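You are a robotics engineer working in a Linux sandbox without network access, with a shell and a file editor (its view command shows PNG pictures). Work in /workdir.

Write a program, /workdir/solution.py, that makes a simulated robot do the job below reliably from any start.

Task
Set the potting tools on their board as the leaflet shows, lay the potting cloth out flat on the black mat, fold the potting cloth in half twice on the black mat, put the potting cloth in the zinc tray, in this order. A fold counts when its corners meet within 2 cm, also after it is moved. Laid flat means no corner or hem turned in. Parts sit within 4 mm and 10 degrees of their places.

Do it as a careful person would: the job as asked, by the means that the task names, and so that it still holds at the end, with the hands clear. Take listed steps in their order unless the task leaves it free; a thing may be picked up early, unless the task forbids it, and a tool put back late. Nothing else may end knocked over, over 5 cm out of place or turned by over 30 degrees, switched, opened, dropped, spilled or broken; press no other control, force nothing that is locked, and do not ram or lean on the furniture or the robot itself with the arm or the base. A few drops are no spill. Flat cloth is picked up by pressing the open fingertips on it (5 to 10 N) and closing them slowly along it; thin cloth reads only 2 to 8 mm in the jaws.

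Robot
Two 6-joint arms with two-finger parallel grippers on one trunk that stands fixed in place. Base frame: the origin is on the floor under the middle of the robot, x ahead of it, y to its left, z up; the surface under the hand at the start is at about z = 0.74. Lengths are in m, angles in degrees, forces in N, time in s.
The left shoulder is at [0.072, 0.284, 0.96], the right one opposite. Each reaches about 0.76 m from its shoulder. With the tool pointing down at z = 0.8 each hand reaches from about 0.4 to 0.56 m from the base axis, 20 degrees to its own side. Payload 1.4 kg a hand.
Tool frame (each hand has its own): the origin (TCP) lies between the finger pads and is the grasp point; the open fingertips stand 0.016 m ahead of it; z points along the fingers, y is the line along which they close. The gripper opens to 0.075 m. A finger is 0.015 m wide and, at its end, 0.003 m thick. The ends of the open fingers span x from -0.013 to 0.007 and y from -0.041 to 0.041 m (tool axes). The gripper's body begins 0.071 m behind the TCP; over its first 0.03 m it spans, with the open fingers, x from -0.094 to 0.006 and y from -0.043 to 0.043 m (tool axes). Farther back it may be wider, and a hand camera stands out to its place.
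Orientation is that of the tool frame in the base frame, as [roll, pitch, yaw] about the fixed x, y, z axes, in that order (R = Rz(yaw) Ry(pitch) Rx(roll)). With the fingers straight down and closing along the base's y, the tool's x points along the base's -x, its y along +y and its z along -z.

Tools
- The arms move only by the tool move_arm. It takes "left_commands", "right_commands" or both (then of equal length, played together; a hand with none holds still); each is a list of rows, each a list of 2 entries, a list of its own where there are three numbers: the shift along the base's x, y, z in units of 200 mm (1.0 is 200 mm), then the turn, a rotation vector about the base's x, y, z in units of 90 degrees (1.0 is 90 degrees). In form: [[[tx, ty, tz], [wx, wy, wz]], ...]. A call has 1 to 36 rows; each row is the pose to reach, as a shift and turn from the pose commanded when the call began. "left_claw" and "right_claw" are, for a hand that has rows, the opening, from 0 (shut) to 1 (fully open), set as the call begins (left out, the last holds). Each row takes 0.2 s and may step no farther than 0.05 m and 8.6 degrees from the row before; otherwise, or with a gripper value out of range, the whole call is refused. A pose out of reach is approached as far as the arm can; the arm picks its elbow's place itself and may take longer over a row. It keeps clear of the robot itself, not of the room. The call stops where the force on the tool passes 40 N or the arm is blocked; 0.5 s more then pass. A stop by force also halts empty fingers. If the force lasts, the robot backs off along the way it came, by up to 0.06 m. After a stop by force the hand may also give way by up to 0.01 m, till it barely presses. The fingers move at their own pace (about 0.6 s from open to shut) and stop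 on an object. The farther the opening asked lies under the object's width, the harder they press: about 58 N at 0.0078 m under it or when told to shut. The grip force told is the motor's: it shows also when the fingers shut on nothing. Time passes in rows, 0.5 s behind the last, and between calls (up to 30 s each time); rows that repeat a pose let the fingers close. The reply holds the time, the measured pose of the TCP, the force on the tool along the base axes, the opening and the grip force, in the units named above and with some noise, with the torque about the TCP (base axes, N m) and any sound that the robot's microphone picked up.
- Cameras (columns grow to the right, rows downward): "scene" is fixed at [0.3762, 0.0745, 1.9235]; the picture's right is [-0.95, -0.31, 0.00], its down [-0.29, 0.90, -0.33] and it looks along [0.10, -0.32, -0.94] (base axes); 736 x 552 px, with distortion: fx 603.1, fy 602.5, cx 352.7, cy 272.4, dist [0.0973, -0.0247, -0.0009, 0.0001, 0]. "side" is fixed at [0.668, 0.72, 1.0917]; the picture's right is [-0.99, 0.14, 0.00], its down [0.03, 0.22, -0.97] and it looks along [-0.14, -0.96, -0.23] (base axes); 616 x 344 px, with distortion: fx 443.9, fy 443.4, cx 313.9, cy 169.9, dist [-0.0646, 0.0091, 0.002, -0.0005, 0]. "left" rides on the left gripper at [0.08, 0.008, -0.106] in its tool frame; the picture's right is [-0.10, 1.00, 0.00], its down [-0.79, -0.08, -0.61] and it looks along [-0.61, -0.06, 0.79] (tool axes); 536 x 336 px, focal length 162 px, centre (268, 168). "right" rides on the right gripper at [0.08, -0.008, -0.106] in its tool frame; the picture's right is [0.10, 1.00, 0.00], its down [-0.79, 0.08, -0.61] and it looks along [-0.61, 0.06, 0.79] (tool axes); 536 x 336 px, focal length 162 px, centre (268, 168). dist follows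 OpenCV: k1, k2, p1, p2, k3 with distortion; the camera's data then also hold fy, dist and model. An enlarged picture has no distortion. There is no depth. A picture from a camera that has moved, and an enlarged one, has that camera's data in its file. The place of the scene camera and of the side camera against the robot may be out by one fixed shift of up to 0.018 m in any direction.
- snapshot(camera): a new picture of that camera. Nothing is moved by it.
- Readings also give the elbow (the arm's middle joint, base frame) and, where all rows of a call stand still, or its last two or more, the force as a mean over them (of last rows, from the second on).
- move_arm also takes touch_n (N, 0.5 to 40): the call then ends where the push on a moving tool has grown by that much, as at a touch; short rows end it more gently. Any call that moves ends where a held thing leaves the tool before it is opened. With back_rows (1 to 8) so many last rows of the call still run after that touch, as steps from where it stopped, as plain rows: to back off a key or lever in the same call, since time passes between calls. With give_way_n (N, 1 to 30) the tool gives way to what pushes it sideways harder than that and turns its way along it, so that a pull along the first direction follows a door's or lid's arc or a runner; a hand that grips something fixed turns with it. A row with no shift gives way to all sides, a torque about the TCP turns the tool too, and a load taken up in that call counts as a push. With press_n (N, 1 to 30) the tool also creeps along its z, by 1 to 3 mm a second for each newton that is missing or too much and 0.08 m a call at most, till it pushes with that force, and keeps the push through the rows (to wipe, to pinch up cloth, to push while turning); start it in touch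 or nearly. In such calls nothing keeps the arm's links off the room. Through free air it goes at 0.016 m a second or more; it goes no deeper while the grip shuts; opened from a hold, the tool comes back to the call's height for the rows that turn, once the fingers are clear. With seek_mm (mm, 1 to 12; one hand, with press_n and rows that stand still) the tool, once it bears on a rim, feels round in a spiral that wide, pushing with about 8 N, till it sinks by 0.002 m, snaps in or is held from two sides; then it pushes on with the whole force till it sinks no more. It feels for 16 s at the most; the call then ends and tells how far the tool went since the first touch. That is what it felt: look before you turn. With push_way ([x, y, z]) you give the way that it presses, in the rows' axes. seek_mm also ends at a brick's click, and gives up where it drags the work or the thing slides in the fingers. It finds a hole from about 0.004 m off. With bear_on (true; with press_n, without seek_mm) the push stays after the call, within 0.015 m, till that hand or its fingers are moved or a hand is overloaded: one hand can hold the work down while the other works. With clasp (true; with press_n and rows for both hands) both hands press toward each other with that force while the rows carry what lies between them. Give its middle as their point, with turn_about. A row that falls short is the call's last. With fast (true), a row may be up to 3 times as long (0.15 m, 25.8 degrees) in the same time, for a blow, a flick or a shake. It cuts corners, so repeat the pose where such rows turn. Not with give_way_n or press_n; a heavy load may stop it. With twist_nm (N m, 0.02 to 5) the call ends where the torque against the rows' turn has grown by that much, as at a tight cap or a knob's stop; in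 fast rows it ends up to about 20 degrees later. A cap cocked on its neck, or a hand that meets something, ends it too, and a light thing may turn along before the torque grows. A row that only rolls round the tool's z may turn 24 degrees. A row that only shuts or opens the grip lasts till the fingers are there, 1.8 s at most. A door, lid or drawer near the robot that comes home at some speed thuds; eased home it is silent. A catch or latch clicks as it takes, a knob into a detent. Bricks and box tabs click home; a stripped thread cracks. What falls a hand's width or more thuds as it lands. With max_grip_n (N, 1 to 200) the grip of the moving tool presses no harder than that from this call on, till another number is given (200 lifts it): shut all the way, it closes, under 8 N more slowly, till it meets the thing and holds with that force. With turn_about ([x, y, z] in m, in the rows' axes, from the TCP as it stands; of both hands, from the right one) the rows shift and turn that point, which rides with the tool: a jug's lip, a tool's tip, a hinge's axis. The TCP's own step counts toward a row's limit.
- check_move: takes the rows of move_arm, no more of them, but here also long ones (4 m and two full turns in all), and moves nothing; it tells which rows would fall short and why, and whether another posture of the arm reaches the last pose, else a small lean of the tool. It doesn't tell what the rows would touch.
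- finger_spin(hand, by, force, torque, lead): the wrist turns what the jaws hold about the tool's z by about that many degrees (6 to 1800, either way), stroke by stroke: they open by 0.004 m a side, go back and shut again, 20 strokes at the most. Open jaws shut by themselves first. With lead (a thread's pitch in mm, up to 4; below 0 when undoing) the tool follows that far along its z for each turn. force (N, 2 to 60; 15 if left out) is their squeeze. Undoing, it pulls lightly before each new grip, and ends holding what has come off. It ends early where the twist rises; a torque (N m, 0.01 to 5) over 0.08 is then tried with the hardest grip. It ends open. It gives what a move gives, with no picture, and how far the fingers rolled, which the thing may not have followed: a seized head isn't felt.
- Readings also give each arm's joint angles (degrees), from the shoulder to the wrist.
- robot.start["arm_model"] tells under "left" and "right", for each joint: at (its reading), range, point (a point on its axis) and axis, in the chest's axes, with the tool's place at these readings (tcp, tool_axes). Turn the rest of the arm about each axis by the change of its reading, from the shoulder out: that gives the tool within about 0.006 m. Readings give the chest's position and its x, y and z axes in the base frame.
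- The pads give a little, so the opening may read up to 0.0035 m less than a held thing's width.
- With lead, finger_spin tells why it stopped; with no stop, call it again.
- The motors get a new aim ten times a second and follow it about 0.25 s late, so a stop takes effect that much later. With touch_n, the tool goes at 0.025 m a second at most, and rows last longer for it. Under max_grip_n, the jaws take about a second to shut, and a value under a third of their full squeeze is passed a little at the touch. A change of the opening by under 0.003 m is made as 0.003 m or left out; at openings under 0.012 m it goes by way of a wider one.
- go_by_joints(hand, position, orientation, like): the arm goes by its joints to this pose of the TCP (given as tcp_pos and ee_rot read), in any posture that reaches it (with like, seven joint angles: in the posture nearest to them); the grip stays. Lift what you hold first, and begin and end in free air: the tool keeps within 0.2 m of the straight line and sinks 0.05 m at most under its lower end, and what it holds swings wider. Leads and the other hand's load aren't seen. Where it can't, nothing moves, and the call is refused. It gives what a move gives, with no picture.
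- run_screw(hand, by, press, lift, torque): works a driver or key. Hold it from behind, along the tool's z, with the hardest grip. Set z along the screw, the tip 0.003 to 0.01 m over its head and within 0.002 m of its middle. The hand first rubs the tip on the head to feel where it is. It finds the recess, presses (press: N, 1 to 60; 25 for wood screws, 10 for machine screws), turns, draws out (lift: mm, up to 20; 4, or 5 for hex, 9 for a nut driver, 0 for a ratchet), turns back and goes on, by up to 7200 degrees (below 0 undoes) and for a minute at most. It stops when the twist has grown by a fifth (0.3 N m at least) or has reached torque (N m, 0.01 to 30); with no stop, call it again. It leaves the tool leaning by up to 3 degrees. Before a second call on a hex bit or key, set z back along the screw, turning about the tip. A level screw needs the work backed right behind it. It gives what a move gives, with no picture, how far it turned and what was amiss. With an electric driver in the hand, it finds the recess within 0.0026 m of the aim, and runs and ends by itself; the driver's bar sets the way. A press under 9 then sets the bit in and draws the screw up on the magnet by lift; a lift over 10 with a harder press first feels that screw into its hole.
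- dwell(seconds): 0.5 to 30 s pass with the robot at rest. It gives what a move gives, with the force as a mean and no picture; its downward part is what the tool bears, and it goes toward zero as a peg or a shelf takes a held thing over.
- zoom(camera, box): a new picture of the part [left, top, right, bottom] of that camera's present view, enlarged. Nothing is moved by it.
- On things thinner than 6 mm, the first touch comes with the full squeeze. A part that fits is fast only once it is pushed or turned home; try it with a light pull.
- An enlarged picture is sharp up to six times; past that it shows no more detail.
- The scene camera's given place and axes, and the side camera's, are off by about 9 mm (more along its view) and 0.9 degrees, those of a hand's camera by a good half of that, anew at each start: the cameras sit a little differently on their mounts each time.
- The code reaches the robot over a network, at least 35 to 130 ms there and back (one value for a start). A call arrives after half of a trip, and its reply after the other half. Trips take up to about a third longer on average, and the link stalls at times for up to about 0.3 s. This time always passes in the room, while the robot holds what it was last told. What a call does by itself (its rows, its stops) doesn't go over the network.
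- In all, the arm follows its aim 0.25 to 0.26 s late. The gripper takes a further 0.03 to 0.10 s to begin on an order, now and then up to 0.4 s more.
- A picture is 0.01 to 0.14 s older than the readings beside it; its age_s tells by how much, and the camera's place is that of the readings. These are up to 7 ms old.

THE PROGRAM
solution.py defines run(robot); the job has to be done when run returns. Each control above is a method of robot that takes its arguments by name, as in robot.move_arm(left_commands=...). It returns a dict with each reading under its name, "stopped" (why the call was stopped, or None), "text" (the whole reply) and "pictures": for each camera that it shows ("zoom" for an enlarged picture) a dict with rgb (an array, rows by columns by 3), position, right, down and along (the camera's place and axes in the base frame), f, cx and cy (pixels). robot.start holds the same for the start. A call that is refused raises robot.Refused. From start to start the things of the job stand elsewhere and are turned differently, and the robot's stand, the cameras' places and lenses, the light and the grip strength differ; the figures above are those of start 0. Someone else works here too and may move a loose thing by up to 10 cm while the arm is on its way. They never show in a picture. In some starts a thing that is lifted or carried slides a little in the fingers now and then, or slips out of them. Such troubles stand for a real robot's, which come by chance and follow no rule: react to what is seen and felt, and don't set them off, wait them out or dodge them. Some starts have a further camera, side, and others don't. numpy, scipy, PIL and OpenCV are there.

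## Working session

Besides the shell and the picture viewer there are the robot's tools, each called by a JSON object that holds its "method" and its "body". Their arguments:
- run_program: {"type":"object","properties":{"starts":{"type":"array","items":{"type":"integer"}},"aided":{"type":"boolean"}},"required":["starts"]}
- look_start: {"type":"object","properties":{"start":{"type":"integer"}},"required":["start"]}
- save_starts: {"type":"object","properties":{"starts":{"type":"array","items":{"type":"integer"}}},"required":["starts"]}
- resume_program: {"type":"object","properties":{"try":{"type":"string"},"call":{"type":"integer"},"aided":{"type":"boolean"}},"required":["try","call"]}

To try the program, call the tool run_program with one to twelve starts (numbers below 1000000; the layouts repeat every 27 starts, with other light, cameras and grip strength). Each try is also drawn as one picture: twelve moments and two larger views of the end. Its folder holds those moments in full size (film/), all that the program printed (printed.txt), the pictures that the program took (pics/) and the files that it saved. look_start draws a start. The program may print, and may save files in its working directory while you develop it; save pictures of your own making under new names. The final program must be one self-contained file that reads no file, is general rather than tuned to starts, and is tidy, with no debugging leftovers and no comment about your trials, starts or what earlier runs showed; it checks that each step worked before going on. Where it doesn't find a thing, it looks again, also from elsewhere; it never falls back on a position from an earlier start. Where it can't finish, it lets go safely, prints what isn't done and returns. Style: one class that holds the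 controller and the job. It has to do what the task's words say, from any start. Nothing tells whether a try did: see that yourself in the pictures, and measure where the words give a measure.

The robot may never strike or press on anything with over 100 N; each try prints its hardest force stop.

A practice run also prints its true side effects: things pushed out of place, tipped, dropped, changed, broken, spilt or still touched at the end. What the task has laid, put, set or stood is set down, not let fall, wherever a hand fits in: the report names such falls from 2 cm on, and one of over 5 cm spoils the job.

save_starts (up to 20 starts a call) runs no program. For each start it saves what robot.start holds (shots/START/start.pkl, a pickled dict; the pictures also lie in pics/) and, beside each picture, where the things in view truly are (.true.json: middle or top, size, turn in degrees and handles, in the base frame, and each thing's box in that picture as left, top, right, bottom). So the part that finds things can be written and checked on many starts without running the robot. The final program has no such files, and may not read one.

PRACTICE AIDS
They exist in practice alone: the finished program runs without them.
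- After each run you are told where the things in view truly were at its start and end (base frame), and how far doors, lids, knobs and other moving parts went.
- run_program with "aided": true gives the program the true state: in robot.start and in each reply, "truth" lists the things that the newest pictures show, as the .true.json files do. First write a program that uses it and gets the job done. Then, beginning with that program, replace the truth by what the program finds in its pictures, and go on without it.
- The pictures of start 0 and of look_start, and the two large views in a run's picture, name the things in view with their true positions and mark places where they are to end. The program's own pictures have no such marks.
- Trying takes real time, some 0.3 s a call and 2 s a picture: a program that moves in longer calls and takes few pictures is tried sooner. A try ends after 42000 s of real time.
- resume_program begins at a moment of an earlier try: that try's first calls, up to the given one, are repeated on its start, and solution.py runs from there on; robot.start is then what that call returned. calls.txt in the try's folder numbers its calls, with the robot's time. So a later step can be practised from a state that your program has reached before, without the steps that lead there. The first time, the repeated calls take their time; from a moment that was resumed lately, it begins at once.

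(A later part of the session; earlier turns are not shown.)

View /workdir/tmp/m.png

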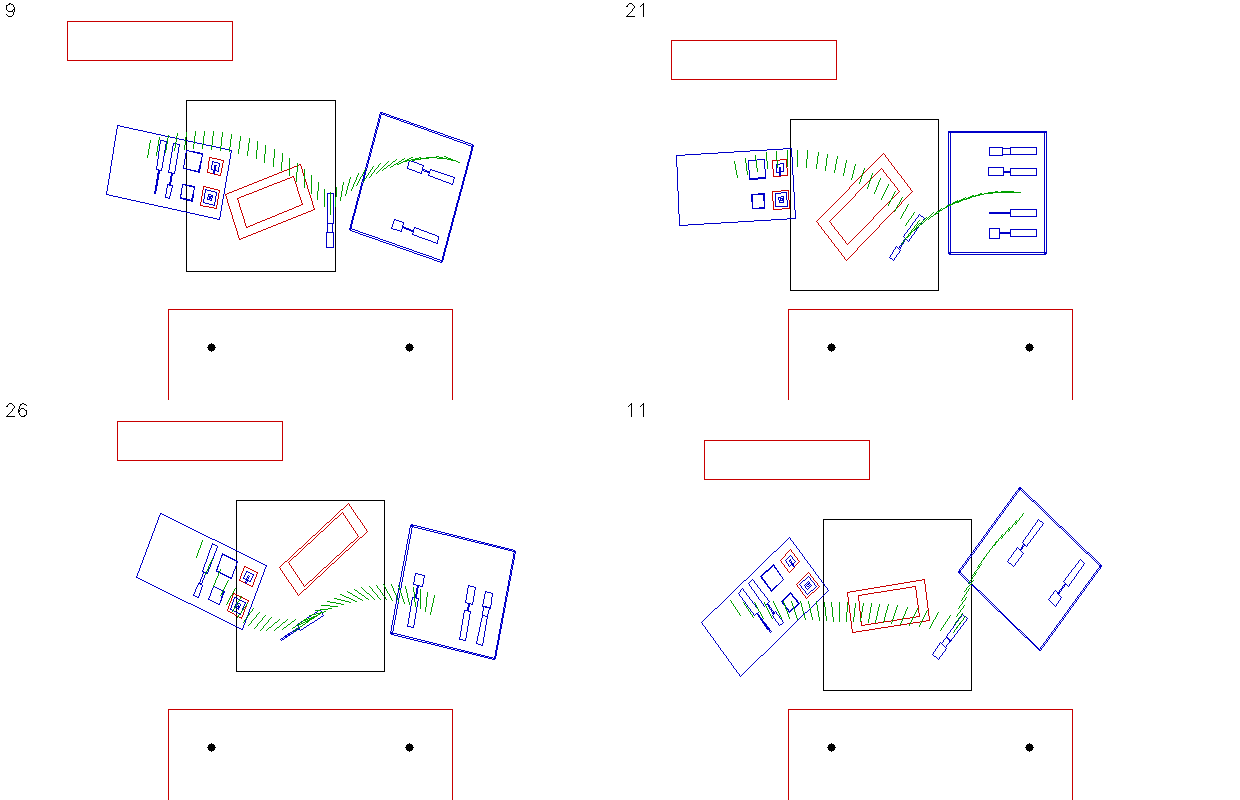

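```bash
cd /workdir && python3 - <<'E'
s=open('src/k_items.py').read()
a=s.index("    def access_cost(");b=s.index("    def best_tilts(")
s=s[:a]+'''    def eased(self, hand, T, most=0.42):
        """Tool poses that lean outward, about the TCP, as little as brings them well within reach."""
        out = T[:, :3, 3] - SHOULDER[hand]
        axes = np.cross(out, UP) / np.linalg.norm(out[:, :2], axis=1, keepdims=True)
        options = np.tile(T, (5, 1, 1, 1))
        for option, lean in zip(options, np.linspace(0, most, 5)):
            option[:, :3, :3] = Rotation.from_rotvec(lean * axes).as_matrix() @ T[:, :3, :3]
        ease = np.minimum(self.angles_for(hand, options)[1], 0.2) - 0.02 * np.arange(5)[:, None]
        return options[ease.argmax(0), np.arange(len(T))]

    def hover_over(self, hand, T):
        """Where a hand waits before it goes down to tool poses."""
        return self.eased(hand, (pose(p=0.05 * UP) @ T @ STAND_OFF).reshape(-1, 4, 4)).reshape(T.shape)

    def access_cost(self, hand, item, places, grasps):
        """What it costs a hand to come to an item and to leave it, for item poses that stand on one level."""
        T, floor = places @ grasps, self.floor_under(places[0, :3, 3])
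        lifted = self.eased(hand, pose(p=0.04 * UP) @ T, item.sway)
        stations = np.concatenate([T, T @ blend(np.eye(4), STAND_OFF, 0.5), T @ STAND_OFF, self.hover_over(hand, T), lifted])
        slack, room = self.pose_quality(hand, stations, item.opening, (item.name, "table", OTHER[hand], "board" * int(floor == BOARD_Z)))
        body = hand_balls(item.opening)
        body = body[body[:, 2] < -0.025]
        slack, room = slack.reshape(5, -1).min(0), room.reshape(5, -1).min(0)
        room = np.minimum(room, (placed(T, body[:, :3])[..., 2] - body[:, 3]).min(1) - floor - 0.004)
        return (1.5 * (1 + T[:, 2, 2]) + 5 * np.maximum(0.25 - slack, 0) + 100 * np.maximum(0.02 - room, 0)
                + 50 * ((slack < 0.03) | (room < 0.001)))

'''+s[b:]
a=s.index("    def plan_lift(");b=s.index("    def relay_places(")
s=s[:a]+'''    def plan_lift(self, hand, item, A, B, grasp):
        """Tool poses that swing an item from over one pose to over another, round or over what stands between; and their cost."""
        out = np.array([A, B])[:, :2, 3] - SHOULDER[hand][:2]
        bearing, radius = np.arctan2(out[:, 1], out[:, 0]), np.linalg.norm(out, axis=1)
        spin = np.diff(bearing + wrap(np.array([heading((P @ grasp)[:, 1]) for P in (A, B)]) - math.pi / 2 - bearing))[0]
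        s = np.pad(np.linspace(0, 1, 2 + int(max(norm(out[1] - out[0]) / 0.035, abs(spin) / 0.2))), 3, "edge")
        turns = np.array([pose(turn(spin * x * UP)) @ blend(A, pose(turn(-spin * UP)) @ B, x) for x in s])

        def tools(steps, detours):
            P, at = turns[steps], np.interp(s[steps], (0, 1), bearing)
            xy = SHOULDER[hand][:2] + ((np.interp(s[steps], (0, 1), radius) + detours[:, 0]) * [np.cos(at), np.sin(at)]).T
            P[:, :3, 3] = lift_to(xy, LIFT_Z + item.rest + detours[:, 1])
            return self.eased(hand, P @ grasp, item.sway), np.linalg.norm(xy[:, None] - SHOULDER[hand][:2] - out, axis=2).min(1)

        for detours in (DETOURS[:1], DETOURS):
            T, from_end = tools(np.repeat(np.arange(len(s)), len(detours)), np.tile(detours, (len(s), 1)))
            slack, room = self.pose_quality(hand, T, item.width, (item.name, OTHER[hand]), balls_at(apply(inverse(grasp), item.bulk), 0.002))
            wanted = np.minimum(0.004 + 0.3 * from_end, 0.018)
            costs = (np.maximum(0.15 - slack, 0) + 60 * np.maximum(wanted - room, 0) + 50 * (room < 0.4 * wanted)).reshape(len(s), -1)
            if costs.sum() < 0.1:
                break
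        route, cost = cheapest_route(costs + detours[:, 1], detours)
        chosen = ndimage.gaussian_filter1d(detours[route], 0.6, axis=0)
        chosen[[0, -1]] = 0
        moves = np.r_[True, (np.abs(np.diff(np.column_stack([s, chosen]), axis=0)) > 1e-3).any(1)]
        return list(tools(np.nonzero(moves)[0], chosen[moves])[0]), cost

'''+s[b:]
s=s.replace("slack = np.minimum(slack, self.angles_for(hand, hover_over(T))[1])","slack = np.minimum(slack, self.angles_for(hand, pose(p=0.08 * UP) @ T)[1])")
s=s.replace("[hover_over(T)]","[self.hover_over(hand, T)]").replace(", hover_over(T)",", self.hover_over(hand, T)").replace("T @ pose(p=-STAND_OFF * UP)","T @ STAND_OFF")
s=s.replace("sorted(zip(cost, order))[:12]","sorted(zip(cost, order))[:6]")
s=s.replace('''            hover = shifted(move.target, (LIFT_HEIGHTS[0] + item.rest - move.target[2, 3]) * UP) @ move.grasp
            for way, step, still in (move.way[:1], 0.015, 1), (move.way[1:], 0.04, 1), ([hover], 0.025, 3):''','''            for way, step, still in (move.way[:1], 0.015, 1), (move.way[1:], 0.04, 4):''')
s=s.replace("self.follow({hand: [shifted(T, (hover[2, 3] - T[2, 3]) * UP)]}, 0.015, still=3)","self.follow({hand: [shifted(T, 0.025 * UP)]}, 0.015, still=3)")
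s=s.replace("2 * np.abs(item.tilts[:, 2, 1])[:, None]","12 * item.tilts[:, 2, 1, None] ** 2")
open('src/k_items.py','w').write(s)
s=open('src/f_items.py').read()
a=s.index("STAND_OFF = 0.07")
s=s[:a]+'''STAND_OFF, LIFT_Z = pose(p=[0, 0, -0.07]), TABLE_Z + 0.04
# How far out and up a carried item may leave its direct, low way.
DETOURS = np.array(sorted(itertools.product(np.arange(-7, 6) * 0.035, np.arange(6) * 0.027), key=norm))


def balls_at(points, radius):
    return np.column_stack([points, np.full(len(points), radius)])


def cheapest_route(costs, detours):
    """Which detour to take at each step, from none to none, by their costs (steps x detours); and the total."""
    change = np.linalg.norm(detours[:, None] - detours, axis=2)
    change = 3 * change + 100 * (change > 0.066)
    totals, backs = costs[0] + 100 * (np.arange(len(detours)) > 0), []
    for row in costs[1:]:
        backs.append((totals + change).argmin(1))
        totals = (totals + change).min(1) + row
    route = [0]
    for back in backs[::-1]:
        route.insert(0, back[route[0]])
    return route, float(totals[0])
'''
s=s.replace("opening=width + 0.014,","opening=width + 0.014, sway=0.17,").replace("opening=0.029,","opening=0.029, sway=0.42,")
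s=s.replace("tilts = [pose(turn([a, 0, 0]), 0.008 * abs(a) * UP) for a in np.radians([0, -8, 8, -15, 15])]","tilts = [pose(turn([a, 0, 0]), 0.011 * abs(a) * UP) for a in np.radians([0, -8, 8, -15, 15, -22, 22])]")
open('src/f_items.py','w').write(s)
s=open('t29.py').read()
s=s.replace("round(((m.way[0]@inverse(m.grasp))[2,3]-it.rest-.74)*100)","round((max((T@inverse(m.grasp))[2,3] for T in m.way)-it.rest-.74)*100)")
open('t29.py','w').write(s)
s=open('exp/ilib.py').read()
s=s.replace("m.way[0][2,3]","max(T[2,3] for T in m.way)")
open('exp/ilib.py','w').write(s)
E
(python3 t29.py 0 1 9 11 14 15 17 > tmp/a.txt &  python3 t29.py 21 25 26 20 5 > tmp/b.txt; wait; cat tmp/a.txt tmp/b.txt)
```

```text
0 NONE | NONE | NONE | NONE | NONE | r5/4 R3/7 | r6/4 R3/6 | r4/4 R2/4 | r4/4 R1/4 3s
1 r4/7 L1/4 | r4/6 L1/7 | r3/4 L1/4 | r4/7 L1/9 | r5/7 L3/7 | r4/4 L2/7 | r4/7 L2/7 | r4/4 L2/7 | r4/4 L2/7 24s
9 r4/4 L1/7 | r3/4 L1/4 | r3/4 L1/4 | r4/4 L1/6 | r5/4 L3/12 | r5/4 L3/12 | r5/4 L3/13 | r5/4 L3/12 | r5/4 L3/12 16s
11 r3/4 L1/6 | r3/4 L0/7 | r3/4 L1/4 | r3/4 L1/9 | r5/7 L2/9 | r5/4 L3/7 | r5/4 L3/7 | r5/4 L3/7 | r5/12 L2/7 20s
14 r3/4 L0/7 | r3/7 L0/7 | r3/7 L0/4 | r3/7 L0/4 | r4/4 L2/7 | r4/4 L1/7 | R3/9 | R4/7 | R2/9 13s
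15 r6/7 L1/4 | r3/4 L1/7 | L3/9 | r3/4 L1/4 | r4/7 L2/7 | r4/6 L2/7 | r4/4 L1/4 | r4/4 L2/4 | r3/4 L1/4 15s
17 r4/4 L1/7 | r3/4 L1/7 | r3/4 L1/7 | r3/4 L1/9 | r5/4 L2/7 | r4/4 L1/7 | r7/4 L1/7 | r4/4 L2/7 | r5/4 L1/7 17s
21 r4/4 L1/7 | L1/4 | L2/7 | L3/9 | r6/4 L3/14 | r5/4 L3/12 | r6/4 L3/12 | L4/14 | r6/4 L4/14 12s
25 r6/4 L1/7 | r4/4 L2/7 | r3/4 L1/4 | r3/4 L1/9 | r4/4 L2/7 | r4/4 L2/7 | r7/4 L2/9 | r4/4 L2/7 | r5/4 L2/12 18s
26 r3/6 L0/4 | r3/4 L0/4 | r3/4 L1/4 | r4/4 L1/9 | r5/7 L3/12 | r4/4 L2/12 | r5/7 L2/12 | r5/4 L3/12 | r5/4 L3/12 17s
20 r3/7 L0/4 | r3/4 L1/4 | r3/7 L0/4 | r3/7 L0/4 | r5/7 L2/7 | r5/7 L1/4 | r4/9 L1/4 | r4/7 L1/7 | r4/9 L1/7 17s
5 r4/4 L1/9 | r3/4 L1/4 | r3/7 L1/7 | r4/4 L1/9 | r5/7 L2/12 | r5/7 L2/12 | r5/7 L2/12 | r5/12 L2/7 | R4/7 15s
```

```bash
cd /workdir && cat > exp/i1.py <<'E'
def run(robot):
    j=PottingJob(Counted(robot));j.keep=1
    j.park(); j.survey(); m=j.calibrate(); log('calib %.1f'%m.max(), 'tips',np.abs(j.tip_miss).max().round(2)); checkpoint(j)
    for it in KIT:
        ok=j.seat_item(it);log('=====',it.name,ok,dev_seat(j,it),'t %.0f'%j.reading['clock'])
        if it is KIT[3]: j.park();checkpoint(j)
    j.park();checkpoint(j);j.picture('scene')
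    for it in KIT: log('END',it.name,dev_seat(j,it))
    times(j)
E
./mk.sh clib ilib i1 && python3 -c "
import ast;ast.parse(open('solution.py').read())" && cat > /tmp/x.py <<'E'
__name__='x';exec(open('/workdir/t29.py').read())
j,t=setup(1);paint(j);it=KIT[0]
j.robot.width=.047
m=j.plan_move(it);print(dev_move(m))
j.look_at_item('right',it)
j.look_at_item=lambda h,i:j.poses[i.name]
g=j.pick_item(it,m);print(g is not None);j.deliver(it,m,g);j.park()
m=j.plan_move(it);g=j.pick_item(it,m);j.look_at_seat('left',it);j.look_at_seat=lambda h,i:j.board@i.seat;j.deliver(it,m,g);print(j.robot.clock,j.robot.calls)
j.review()
E
python3 /tmp/x.py 2>&1 | cut -c1-200 | head -40
```

```text
right relay cost 4.1 lean -26 h 0.854 to [ 0.29 -0.02]
   look right 0.00 0.00 [-14.2 -14.2  -7. ] 
   look right 0.00 0.00 [-41.3 -41.2  -7. ] 
   grip right 0.047 [[-0.1, -0.2, 0.2], [0.0, -0.0, 0.0]]
True
   in hand 0.01 0.00 [[-12.0, -0.0, -15.0], [0.0, 3.9, -0.0]] 
   above [[-0.1, 0.2, 0.2], [0.1, 0.0, -0.0]]
   down [[-0.1, 0.2, -4.8], [0.1, 0.0, -0.0]] [0, 0, 0]
   grip left 0.047 [[-0.1, 0.0, 0.0], [-0.0, -0.0, -0.0]]
   seat 0.00 0 [0. 0. 0. 0. 0. 0.] sd [5. 5. 3.]
   in hand 0.01 0.00 [[9.0, 0.0, 9.0], [-0.0, 18.0, 0.0]] 
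   above [[-0.0, -0.3, 0.0], [0.0, -0.0, 0.0]]
   down [[-0.0, -0.3, -5.0], [0.0, -0.0, 0.0]] [0, 0, 0]
   sits 0.00 0.00 [[15.6, 3.3, -11.0], [0.0, 0.0, 0.0]] 
59.000000000000014 28
   board share 0.00 [0. 0.]
   tray score 0.49 [-145.  170.]
   seek squeeze bottle None 
   seek squeeze bottle 0.17 0.07 
   seek squeeze bottle 0.18 0.05 
   seek squeeze bottle None 
   seek squeeze bottle None 
   seek squeeze bottle 0.17 0.08 
   seek squeeze bottle 0.20 0.12 
   seek squeeze bottle 0.19 0.04 
   seek squeeze bottle 0.20 0.10 
   seek squeeze bottle None 
   seek squeeze bottle None 
   seek air blower None 
   seek air blower None 
   seek air blower None 
   seek air blower None 
   seek air blower None 
   seek air blower None 
   seek air blower None 
   seek air blower None 
   seek air blower None 
   seek air blower None 
   seek air blower None 
   seek twine spool None 
```

{"method": "run_program", "body": {"starts": [1,16,9], "aided": true}}

```text
start 1: the program ran to its end; ended at 1550 s after 1383 calls; force stops 0; side effects: none; picture: runs/031_start1/film.png
truly, at the start (base frame, m): tool board middle [0.442, 0.427, 0.751], turned -147.0 degrees; red mini spade middle [0.462, -0.362, 0.753], turned -13.0 degrees; yellow mini rake middle [0.497, -0.204, 0.754], turned -13.0 degrees; blue mini brush middle [0.448, -0.414, 0.753], turned -13.0 degrees; purple mini dibber middle [0.484, -0.256, 0.753], turned -13.0 degrees; white mini fork middle [0.474, -0.309, 0.753], turned -13.0 degrees; squeeze bottle middle [0.593, -0.374, 0.807], turned -103.0 degrees; air blower middle [0.576, -0.446, 0.8], turned -103.0 degrees; sealed powder tub middle [0.609, -0.302, 0.767], turned -103.0 degrees; twine spool middle [0.625, -0.23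, 0.769], turned -103.0 degrees; potting cloth middle [0.44, 0.089, 0.764], its own corners [[0.339, 0.162, 0.743], [0.428, 0.092, 0.743], [0.546, 0.012, 0.743], [0.366, 0.131, 0.77]], 20% lying open; black mat top [0.436, 0.1, 0.742], turned -90.0 degrees; kit tray top [0.518, -0.319, 0.744], turned -103.0 degrees; zinc tray middle [0.518, -0.319, 0.748], turned -103.0 degrees
truly, at the end (base frame, m): tool board middle [0.44, 0.434, 0.751], turned -146.0 degrees; red mini spade middle [0.363, 0.56, 0.764], turned -146.0 degrees; yellow mini rake middle [0.386, 0.528, 0.765], turned -146.0 degrees; blue mini brush middle [0.408, 0.494, 0.764], turned -146.0 degrees; purple mini dibber middle [0.428, 0.462, 0.764], turned -146.0 degrees; white mini fork middle [0.45, 0.428, 0.764], turned -146.0 degrees; squeeze bottle middle [0.55, 0.345, 0.813], turned -148.0 degrees; air blower middle [0.599, 0.105, 0.764], turned 114.0 degrees; sealed powder tub middle [0.511, 0.401, 0.773], turned -146.0 degrees; twine spool middle [0.44, 0.355, 0.775], turned -145.0 degrees; potting cloth middle [0.441, 0.089, 0.763], its own corners [[0.339, 0.162, 0.743], [0.428, 0.092, 0.743], [0.546, 0.012, 0.743], [0.367, 0.133, 0.771]], 20% lying open; kit tray top [0.518, -0.319, 0.744], turned -103.0 degrees

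start 16: the program ran to its end; ended at 838 s after 582 calls; force stops 0; side effects: none; picture: runs/031_start16/film.png
truly, at the start (base frame, m): tool board middle [0.379, 0.268, 0.751], turned 43.0 degrees; red mini spade middle [0.453, -0.461, 0.753], turned 154.0 degrees; yellow mini rake middle [0.383, -0.607, 0.754], turned 154.0 degrees; blue mini brush middle [0.479, -0.413, 0.753], turned 154.0 degrees; purple mini dibber middle [0.407, -0.558, 0.753], turned 154.0 degrees; white mini fork middle [0.429, -0.509, 0.753], turned 154.0 degrees; squeeze bottle middle [0.329, -0.418, 0.807], turned 64.0 degrees; air blower middle [0.362, -0.352, 0.8], turned 64.0 degrees; sealed powder tub middle [0.296, -0.485, 0.767], turned 64.0 degrees; twine spool middle [0.264, -0.551, 0.769], turned 64.0 degrees; potting cloth middle [0.444, -0.108, 0.768], its own corners [[0.386, 0.001, 0.75], [0.437, -0.094, 0.743], [0.509, -0.23, 0.746], [0.403, -0.024, 0.778]], 19% lying open; black mat top [0.386, -0.05, 0.742], turned -90.0 degrees; kit tray top [0.389, -0.489, 0.744], turned 64.0 degrees; zinc tray middle [0.389, -0.489, 0.748], turned 64.0 degrees
truly, at the end (base frame, m): tool board middle [0.38, 0.268, 0.751], turned 44.0 degrees; red mini spade middle [0.479, 0.158, 0.765], turned 44.0 degrees; yellow mini rake middle [0.449, 0.185, 0.766], turned 44.0 degrees; blue mini brush middle [0.421, 0.213, 0.765], turned 44.0 degrees; purple mini dibber middle [0.394, 0.243, 0.765], turned 44.0 degrees; white mini fork middle [0.368, 0.27, 0.764], turned 42.0 degrees; squeeze bottle middle [0.255, 0.338, 0.812], turned 37.0 degrees; air blower middle [0.316, 0.394, 0.804], turned 44.0 degrees; sealed powder tub middle [0.304, 0.287, 0.773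], turned 39.0 degrees; twine spool middle [0.363, 0.344, 0.774], turned 41.0 degrees; potting cloth middle [0.444, -0.108, 0.768], its own corners [[0.386, 0.001, 0.75], [0.437, -0.094, 0.743], [0.509, -0.23, 0.746], [0.403, -0.024, 0.778]], 19% lying open; black mat top [0.386, -0.05, 0.742], turned -90.0 degrees; kit tray top [0.389, -0.489, 0.744], turned 64.0 degrees

start 9: the program ran to its end; ended at 905 s after 849 calls; force stops 0; side effects: none; picture: runs/031_start9/film.png
truly, at the start (base frame, m): tool board middle [0.521, 0.43, 0.752], turned 169.0 degrees; red mini spade middle [0.52, -0.365, 0.753], turned 73.0 degrees; yellow mini rake middle [0.365, -0.318, 0.754], turned 73.0 degrees; blue mini brush middle [0.571, -0.383, 0.753], turned 73.0 degrees; purple mini dibber middle [0.416, -0.334, 0.753], turned 73.0 degrees; white mini fork middle [0.469, -0.349, 0.753], turned 73.0 degrees; squeeze bottle middle [0.543, -0.236, 0.807], turned -17.0 degrees; air blower middle [0.613, -0.258, 0.8], turned -17.0 degrees; sealed powder tub middle [0.472, -0.214, 0.767], turned -17.0 degrees; twine spool middle [0.401, -0.191, 0.769], turned -17.0 degrees; potting cloth middle [0.445, 0.136, 0.766], its own corners [[0.351, 0.218, 0.743], [0.434, 0.151, 0.743], [0.53, 0.026, 0.744], [0.39, 0.205, 0.759]], 19% lying open; black mat top [0.486, 0.15, 0.742], turned -90.0 degrees; kit tray top [0.482, -0.306, 0.744], turned -17.0 degrees; zinc tray middle [0.482, -0.306, 0.748], turned -17.0 degrees
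truly, at the end (base frame, m): tool board middle [0.522, 0.434, 0.752], turned 169.0 degrees; red mini spade middle [0.556, 0.58, 0.763], turned 170.0 degrees; yellow mini rake middle [0.549, 0.538, 0.765], turned 169.0 degrees; blue mini brush middle [0.543, 0.499, 0.764], turned 169.0 degrees; purple mini dibber middle [0.535, 0.46, 0.764], turned 169.0 degrees; white mini fork middle [0.524, 0.421, 0.765], turned 169.0 degrees; squeeze bottle middle [0.538, 0.291, 0.814], turned 168.0 degrees; air blower middle [0.454, 0.309, 0.807], turned 170.0 degrees; sealed powder tub middle [0.549, 0.36, 0.774], turned 169.0 degrees; twine spool middle [0.383, -0.141, 0.769], turned -9.0 degrees; potting cloth middle [0.445, 0.136, 0.766], its own corners [[0.351, 0.218, 0.743], [0.434, 0.151, 0.743], [0.53, 0.026, 0.744], [0.39, 0.205, 0.759]], 19% lying open; black mat top [0.486, 0.15, 0.742], turned -90.0 degrees; kit tray top [0.482, -0.306, 0.744], turned -17.0 degrees
```

```bash
cd /workdir; grep -v "^   seek" runs/031_start1/dev.txt | head -48 | cut -c1-170; grep -h "=====\|^END\|^real" runs/031_start16/dev.txt runs/031_start9/dev.txt | cut -c1-150 | grep -v =====
```

```text
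calib 4.0 tips 0.68
CHECKPOINT  call 46 clock 93.0
   board share 0.97 [0. 0.]
   tray score 1.98 [-2.5  0. ]
MOVE air blower right relay cost 4.3 lean -26 h 0.854 to [ 0.28 -0.05] t 93
   look right 1.14 1.00 [-0.5 -2.6  0.1] err [-5 -5  1] -0 tilt 0
   grip right 0.0435 [[-2.4, -0.4, 0.1], [0.3, -0.3, 0.5]]
   in hand 0.88 0.30 [[-2.2, 0.1, 13.2], [-0.0, -9.0, 0.0]] err [-4  4 -6] -1 tilt 2
   above [[-0.3, -0.3, -0.1], [-0.2, 0.1, 0.3]]
   down [[-1.0, 1.3, 4.1], [1.5, 1.2, -0.5]] [0.2, -0.7, 6.9]
MOVE air blower left seat cost 0.8 lean -0 h 0.826 to [0.48 0.29] t 126
   look left 0.89 0.84 [-4.9 -1.1  4.8] err [-6 -1  5] 0 tilt 0
   grip left 0.0442 [[1.0, -0.4, 0.0], [-0.0, 0.2, -0.1]]
   in hand 0.49 0.35 [[-6.3, -0.5, 12.9], [-0.1, -2.3, -0.0]] err [ -7  -5 -10] 0 tilt 1
   seat 0.94 147 [ 0.   0.2 -0.  -2.8  2.3  2.1] sd [0.6 0.4 0.5]
   above [[1.6, -0.2, 0.3], [-0.2, -0.3, -0.1]]
   down [[-2.6, 0.2, -2.2], [-0.0, 0.3, 0.4]] [-0.1, -0.2, 3.4]
   seat 0.98 236 [-0.   0.1 -0.4 -2.4  0.1  2.4] sd [0.6 0.4 0.6]
   sits 0.11 0.06 [[-2.3, 16.7, 6.9], [0.2, -0.0, 0.0]] TRUE [  2.7 219.6 -43.8] -99 tilt 97
   board share 0.97 [ 0.1 -0. ]
   tray score 1.99 [2.5 0. ]
MOVE air blower left seat cost 0.3 lean 24 h 0.825 to [0.48 0.29] t 175
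   look left 0.32 0.23 [-2.9  2.  -5.6] err [ 6  6 27] 99 tilt 97
   look left 0.30 0.23 [-2.2  3.3 -4.6] err [ 7  7 28] 99 tilt 97
   board share 0.97 [-0.1 -0. ]
   tray score 1.99 [0. 0.]
MOVE air blower left seat cost 0.3 lean 24 h 0.825 to [0.48 0.29] t 195
   look left 0.32 0.16 [ 0.6  1.6 -6.7] err [10  6 26] 99 tilt 97
   look left 0.30 0.25 [-1.9  2.5 -3.6] err [ 8  7 29] 99 tilt 97
   board share 0.97 [0.1 0. ]
   tray score 1.99 [0. 0.]
MOVE air blower left seat cost 0.3 lean 24 h 0.825 to [0.48 0.29] t 214
   look left 0.31 0.19 [-2.   1.8 -6.5] err [ 8  6 27] 99 tilt 97
   look left 0.30 0.26 [-1.   1.4 -7.1] err [ 9  6 26] 99 tilt 97
   board share 0.96 [-0.  0.]
   tray score 1.98 [0. 0.]
MOVE air blower left seat cost 0.3 lean 24 h 0.825 to [0.48 0.29] t 234
   look left 0.32 0.20 [-3.4  2.9 -2.2] err [ 6  7 31] 99 tilt 97
   look left 0.30 0.17 [ 1.7  2.2 -6.9] err [11  6 26] 99 tilt 97
   board share 0.96 [0. 0.]
   tray score 1.99 [0. 0.]
MOVE air blower left seat cost 0.3 lean 24 h 0.825 to [0.48 0.29] t 253
   look left 0.31 0.18 [-0.3  1.  -6.3] err [ 9  5 27] 99 tilt 97
   look left 0.30 0.24 [-0.6  2.5 -3.9] err [ 9  7 29] 99 tilt 97
   board share 0.97 [-0.  -0.1]
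   tray score 1.99 [0. 0.]
MOVE air blower left seat cost 0.3 lean 24 h 0.825 to [0.48 0.29] t 273
   look left 0.32 0.20 [-4.5  0.8 -6.4] err [ 5  5 27] 99 tilt 97
END air blower TRUE [ 0.5 -0.9 -3.8] -0 tilt 0
END squeeze bottle TRUE [ 1.7  1.2 -2.8] -7 tilt 0
END twine spool TRUE [-0.4  0.5 -2.8] -3 tilt 0
END powder tub TRUE [ 1.5  0.5 -2.3] -5 tilt 0
END white fork TRUE [-1.2  1.  -0.8] -2 tilt 0
END purple dibber TRUE [ 0.7  2.3 -3.8] -0 tilt 38
END blue brush TRUE [-0.2  2.  -0.8] -0 tilt 1
END yellow rake TRUE [-0.5  2.4 -0.8] -0 tilt 3
END red spade TRUE [1.3 2.1 0.2] -0 tilt 0
real {'go_by_joints': 1, 'move_arm': 672, 'snapshot': 31, 'dwell': 3, 'zoom': 45} cpu 45
END air blower TRUE [ 1.9 -0.3 -0.8] 1 tilt 0
END squeeze bottle TRUE [ 0.   1.3 -0.8] -1 tilt 0
END twine spool TRUE [-14.3 525.   -7.8] -178 tilt 72
END powder tub TRUE [ 2.4  1.5 -1.3] -0 tilt 0
END white fork TRUE [ 1.6  2.4 -0.8] -0 tilt 0
END purple dibber TRUE [ 0.2  2.  -0.8] -0 tilt 0
END blue brush TRUE [ 0.3  2.2 -0.8] -0 tilt 0
END yellow rake TRUE [ 0.8  2.8 -1.8] -0 tilt 5
END red spade TRUE [ 1.  -0.4 -1.8] 1 tilt 0
real {'go_by_joints': 1, 'move_arm': 679, 'snapshot': 42, 'dwell': 3, 'zoom': 214} cpu 76
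```

```bash
cd /workdir && awk '/===== squeeze/{f=1} f' runs/031_start9/dev.txt | grep -v "^   seek [^t]" | head -32 | cut -c1-150; head -12 runs/031_start9/dev.txt | cut -c1-150
```

```text
===== squeeze bottle True TRUE [ 1.   1.5 -0.8] -1 tilt 0 t 240
   board share 0.95 [ 0. -0.]
   tray score 1.94 [0. 0.]
   seek twine spool 0.52 0.40 err [445 998  -3] -0 tilt 0
   seek twine spool 0.44 0.43 err [443 995  -3] -0 tilt 0
   seek twine spool 0.38 0.25 err [191 747  17] -0 tilt 0
   seek twine spool 0.16 0.09 err [ -49 1256   -3] -0 tilt 0
   seek twine spool 0.37 0.21 err [190 748  17] -0 tilt 0
   seek twine spool 0.29 0.17 err [166 500  17] -0 tilt 0
   seek twine spool 0.40 0.23 err [ 98 247  -3] -0 tilt 0
   seek twine spool None 
   seek twine spool 0.44 0.95 err [-1  0  1] -0 tilt 0
   seek twine spool 0.16 0.15 err [ 405 -556   -3] -0 tilt 0
   seek twine spool 0.07 0.01 err [-142 -426   -3] -0 tilt 0
MOVE twine spool None t 244
   board share 0.95 [ 0. -0.]
   tray score 1.94 [0. 0.]
   seek twine spool 0.47 0.43 err [444 995  -3] -0 tilt 0
   seek twine spool 0.49 0.37 err [439 996  -3] -0 tilt 0
   seek twine spool 0.41 0.22 err [193 748  17] -0 tilt 0
   seek twine spool 0.16 0.11 err [ -48 1259   -3] -0 tilt 0
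   seek twine spool 0.40 0.28 err [194 749  17] -0 tilt 0
   seek twine spool 0.29 0.21 err [166 499  17] -0 tilt 0
   seek twine spool 0.35 0.25 err [ 89 251  -3] -0 tilt 0
   seek twine spool None 
   seek twine spool 0.45 0.95 err [-1  0  1] -0 tilt 0
   seek twine spool 0.22 0.13 err [ 413 -492   -3] -0 tilt 0
   seek twine spool 0.07 0.00 err [-135 -409   -3] -0 tilt 0
MOVE twine spool None t 244
   board share 0.95 [-0.  0.]
   tray score 1.94 [0. 0.]
   seek twine spool 0.45 0.40 err [444 995  -3] -0 tilt 0
calib 3.2 tips 0.25
CHECKPOINT  call 45 clock 77.1
   board share 0.95 [-0.  0.]
   tray score 1.94 [0. 0.]
   seek squeeze bottle 0.58 0.72 err [-1  2  1] -0 tilt 0
   seek air blower 0.67 0.79 err [-1  2  1] -0 tilt 0
   seek twine spool 0.43 0.94 err [-1  0  0] -0 tilt 0
   seek twine spool 0.45 0.95 err [-1  0  1] -0 tilt 0
   seek twine spool 0.02 0.03 err [220 -38   0] -0 tilt 0
   seek twine spool 0.07 0.00 err [-141 -425   -3] -0 tilt 0
   seek twine spool 0.20 0.20 err [ 405 -555   -3] -0 tilt 0
   seek twine spool 0.39 0.28 err [ 93 251  -3] -0 tilt 0
```

```bash
cd /workdir && cat > pv.py <<'E'
exec(open('/workdir/mock.py').read());exec(open('/workdir/exp/ilib.py').read())
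ITEM={it.name:it for it in KIT}
def getp(f,cov=True):
    d=NS(**pickle.load(open(f,'rb')));c=NS(**d.cam);c.rgb=cv2.imdecode(c.rgb,1);m=np.unpackbits(c.covered)[:c.rgb.shape[0]*c.rgb.shape[1]].reshape(c.rgb.shape[:2])
    d.hand=min(HANDS,key=lambda h:norm(d.tools[h][:3,3]-c.T[:3,3]));d.name=d.hand if c.T[2,3]<1.5 and hasattr(c,'angles') else 'scene'
    develop(c,d.gains[d.name]);c.covered=m>0
    if d.kind!='held' and cov: cover(c,m)
    d.cam=c;d.it=ITEM[d.item];return d
def drawi(im,cam,T,it,col=(0,255,255)):
    for e in silhouette(cam,T,it,.002): dots(im,project(cam,apply(T,e.points)),col,1 if im.shape[1]>540 else 0)
def tile(ims,cols,w=400,h=330):
    out=[]
    for im in ims:
        k=min(w/im.shape[1],h/im.shape[0]);x=cv2.resize(im,None,fx=k,fy=k,interpolation=cv2.INTER_AREA);o=np.zeros((h,w,3),np.uint8);o[:x.shape[0],:x.shape[1]]=x[:h,:w];out.append(o)
    out+=[np.zeros((h,w,3),np.uint8)]*(-len(out)%cols)
    save('/workdir/tmp/m.png',np.vstack([np.hstack(out[i:i+cols]) for i in range(0,len(out),cols)]))
def show(f):
    d=getp(f);im=d.cam.rgb.copy()
    if d.kind=='board':
        for e in board_edges(d.cam,d.P): dots(im,project(d.cam,apply(d.P,e.points)))
    else: drawi(im,d.cam,d.P,d.it)
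    cv2.putText(im,f[9:-4],(4,20),0,.7,(255,255,0),2);return im
if __name__=='__main__':
    r=sys.argv[1];tile([show(glob.glob('runs/%s/p_%03d_*'%(r,int(n)))[0]) for n in sys.argv[2:]],4,320,280)
E
python3 pv.py 031_start1 0 1 2 3 4 6 7; grep -h "in hand" runs/031_start*/dev.txt | cut -c11-100 | awk 'NR%2==1' | head -30
```

```text
 0.88 0.30 [[-2.2, 0.1, 13.2], [-0.0, -9.0, 0.0]] err [-4  4 -6] -1 tilt 2
 0.66 0.83 [[3.7, 0.0, -2.2], [0.1, -1.9, 0.1]] err [-3  4  6] -1 tilt 1
 0.70 0.65 [[0.9, 0.5, -0.4], [-0.9, 1.7, -1.8]] err [-3  1  5] 3 tilt 2
 0.72 0.69 [[0.3, -0.1, 0.1], [-0.1, 0.1, 0.0]] err [-6  0  1] -1 tilt 0
 0.62 0.57 [[-1.0, 0.1, 0.5], [0.2, -0.2, -0.3]] err [-3  2  1] 0 tilt 1
 0.58 0.41 [[2.6, 0.1, 2.5], [-0.0, 17.1, 0.8]] err [-4 -2 -3] -0 tilt 1
 0.49 0.22 [[-9.9, -0.0, -6.5], [0.1, -6.1, 0.6]] err [-2  4 14] 0 tilt 10
 0.53 0.29 [[-0.3, -0.0, -12.9], [0.0, -6.4, 0.1]] err [-5  1 12] 1 tilt 8
 0.50 0.22 [[-1.9, -0.1, -11.0], [-0.0, -6.3, -0.2]] err [-5  2 10] 1 tilt 8
 0.49 0.31 [[-2.2, -0.3, -11.0], [0.1, -5.8, 0.5]] err [-6  1 10] 1 tilt 8
 0.70 0.50 [[2.0, -0.6, -7.1], [0.0, 1.4, -0.2]] err [-4 -1  3] -0 tilt 8
 0.48 0.42 [[0.4, 0.4, -2.0], [0.0, 2.9, -0.4]] err [-2 -1  3] 0 tilt 1
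 0.49 0.53 [[0.5, -0.2, 0.2], [0.1, -0.5, -0.1]] err [-6 -1  3] 1 tilt 10
 0.50 0.48 [[0.5, -0.3, -0.2], [0.1, 0.8, 0.4]] err [-6  0  4] -0 tilt 10
 0.45 0.30 [[10.5, -0.4, -0.6], [-0.0, 14.5, 0.6]] err [-14  -6   2] -3 tilt 9
 0.41 0.28 [[3.9, -0.4, -1.8], [-0.0, 14.0, 0.2]] err [-9 -3  4] -2 tilt 9
 1.00 0.82 [[1.2, -0.2, -6.4], [0.1, 3.3, 0.5]] err [-6 -1  5] -0 tilt 9
 0.93 0.83 [[1.4, -0.4, -4.5], [0.0, 1.9, 0.3]] err [-5  0  5] -1 tilt 8
 0.69 0.48 [[-1.0, -0.8, 4.4], [-0.2, 0.5, 0.0]] err [-3  5 -3] -0 tilt 0
 0.70 0.61 [[5.1, -1.0, 1.0], [0.6, -1.0, 0.3]] err [-6  8  4] 7 tilt 1
 0.78 0.87 [[0.3, -0.9, 5.4], [0.5, 1.6, -0.0]] err [-5  4 -1] 2 tilt 1
 0.91 0.52 [[-1.0, -0.4, 2.6], [-0.0, -17.2, 0.0]] err [-4  3 -3] -1 tilt 1
 0.72 0.46 [[-1.1, 0.3, 9.4], [-0.0, 17.7, 0.0]] err [-6  4 -7] 5 tilt 9
 0.88 0.62 [[5.0, -0.1, 5.3], [-0.0, 16.6, -0.0]] err [-4  1 -5] 2 tilt 7
 0.54 0.68 [[0.5, 0.5, 0.3], [0.0, -1.1, -0.1]] err [-1  2  2] -0 tilt 1
 0.96 0.75 [[2.4, 0.2, -4.4], [-0.0, 2.3, -0.6]] err [-1  2  5] 1 tilt 1
 0.92 0.74 [[-0.1, -0.2, -0.7], [-0.0, 0.6, -0.2]] err [0 0 0] 0 tilt 1
 1.01 0.81 [[1.5, -0.3, -1.2], [0.0, 1.1, 0.3]] err [-4  2  1] 0 tilt 9
 0.83 0.45 [[-6.2, 0.1, 8.7], [0.2, 4.1, -0.1]] err [ 0  6 -8] -1 tilt 1
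 0.89 0.76 [[-3.1, 0.3, 0.6], [-0.1, 1.9, 0.2]] err [-4  5  0] 2 tilt 1
```

View /workdir/tmp/m.png

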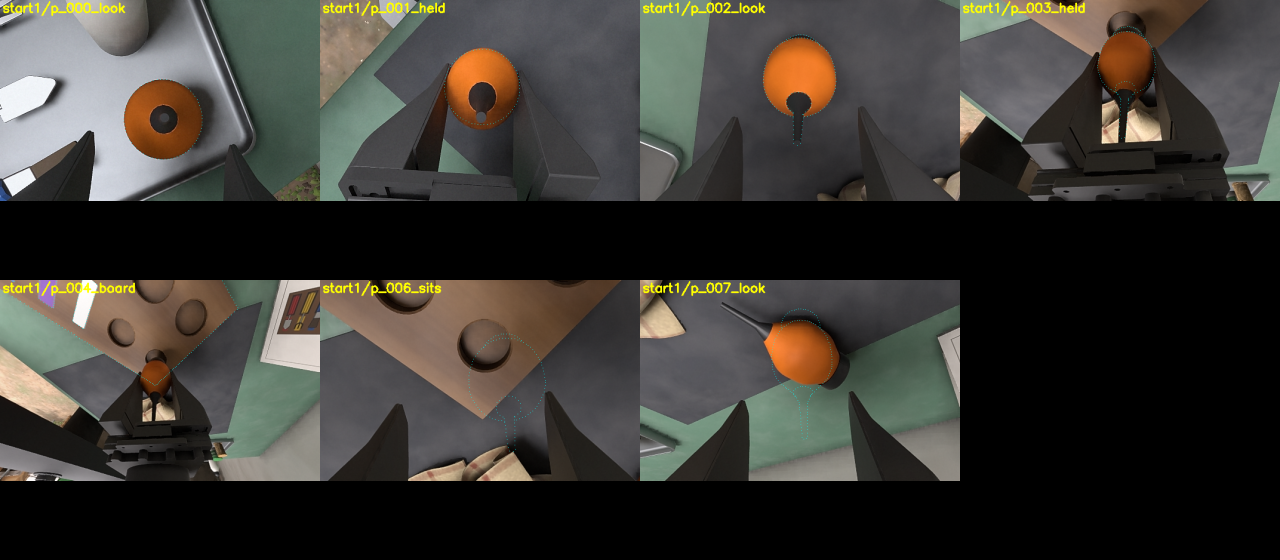

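```bash
cd /workdir && cat > /tmp/x.py <<'E'
__name__='x';exec(open('/workdir/pv.py').read())
ims=[];seen=set()
for f in sorted(glob.glob('runs/031_start16/p_*held.pkl'))+sorted(glob.glob('runs/031_start1/p_*held.pkl'))[:12]:
    d=getp(f)
    if (d.item,f[9:16]) in seen or d.hand!='left': continue
    seen.add((d.item,f[9:16]));P=d.poses[d.item];im=d.cam.rgb.copy()
    im=np.clip(255*(im/255.)**.7,0,255).astype(np.uint8)
    for e in silhouette(d.cam,P,d.it,.002): dots(im,project(d.cam,apply(P,e.points)),(0,255,255),0)
    u=project(d.cam,apply(P,d.it.parts[0].points)).mean(0).astype(int);x0=max(0,u[0]-160);y0=int(np.clip(u[1]-150,0,im.shape[0]-330));ims.append(im[y0:y0+330,x0:x0+320])
tile(ims[:12],4,320,330)
E
python3 /tmp/x.py
```

```text
(no output)
```

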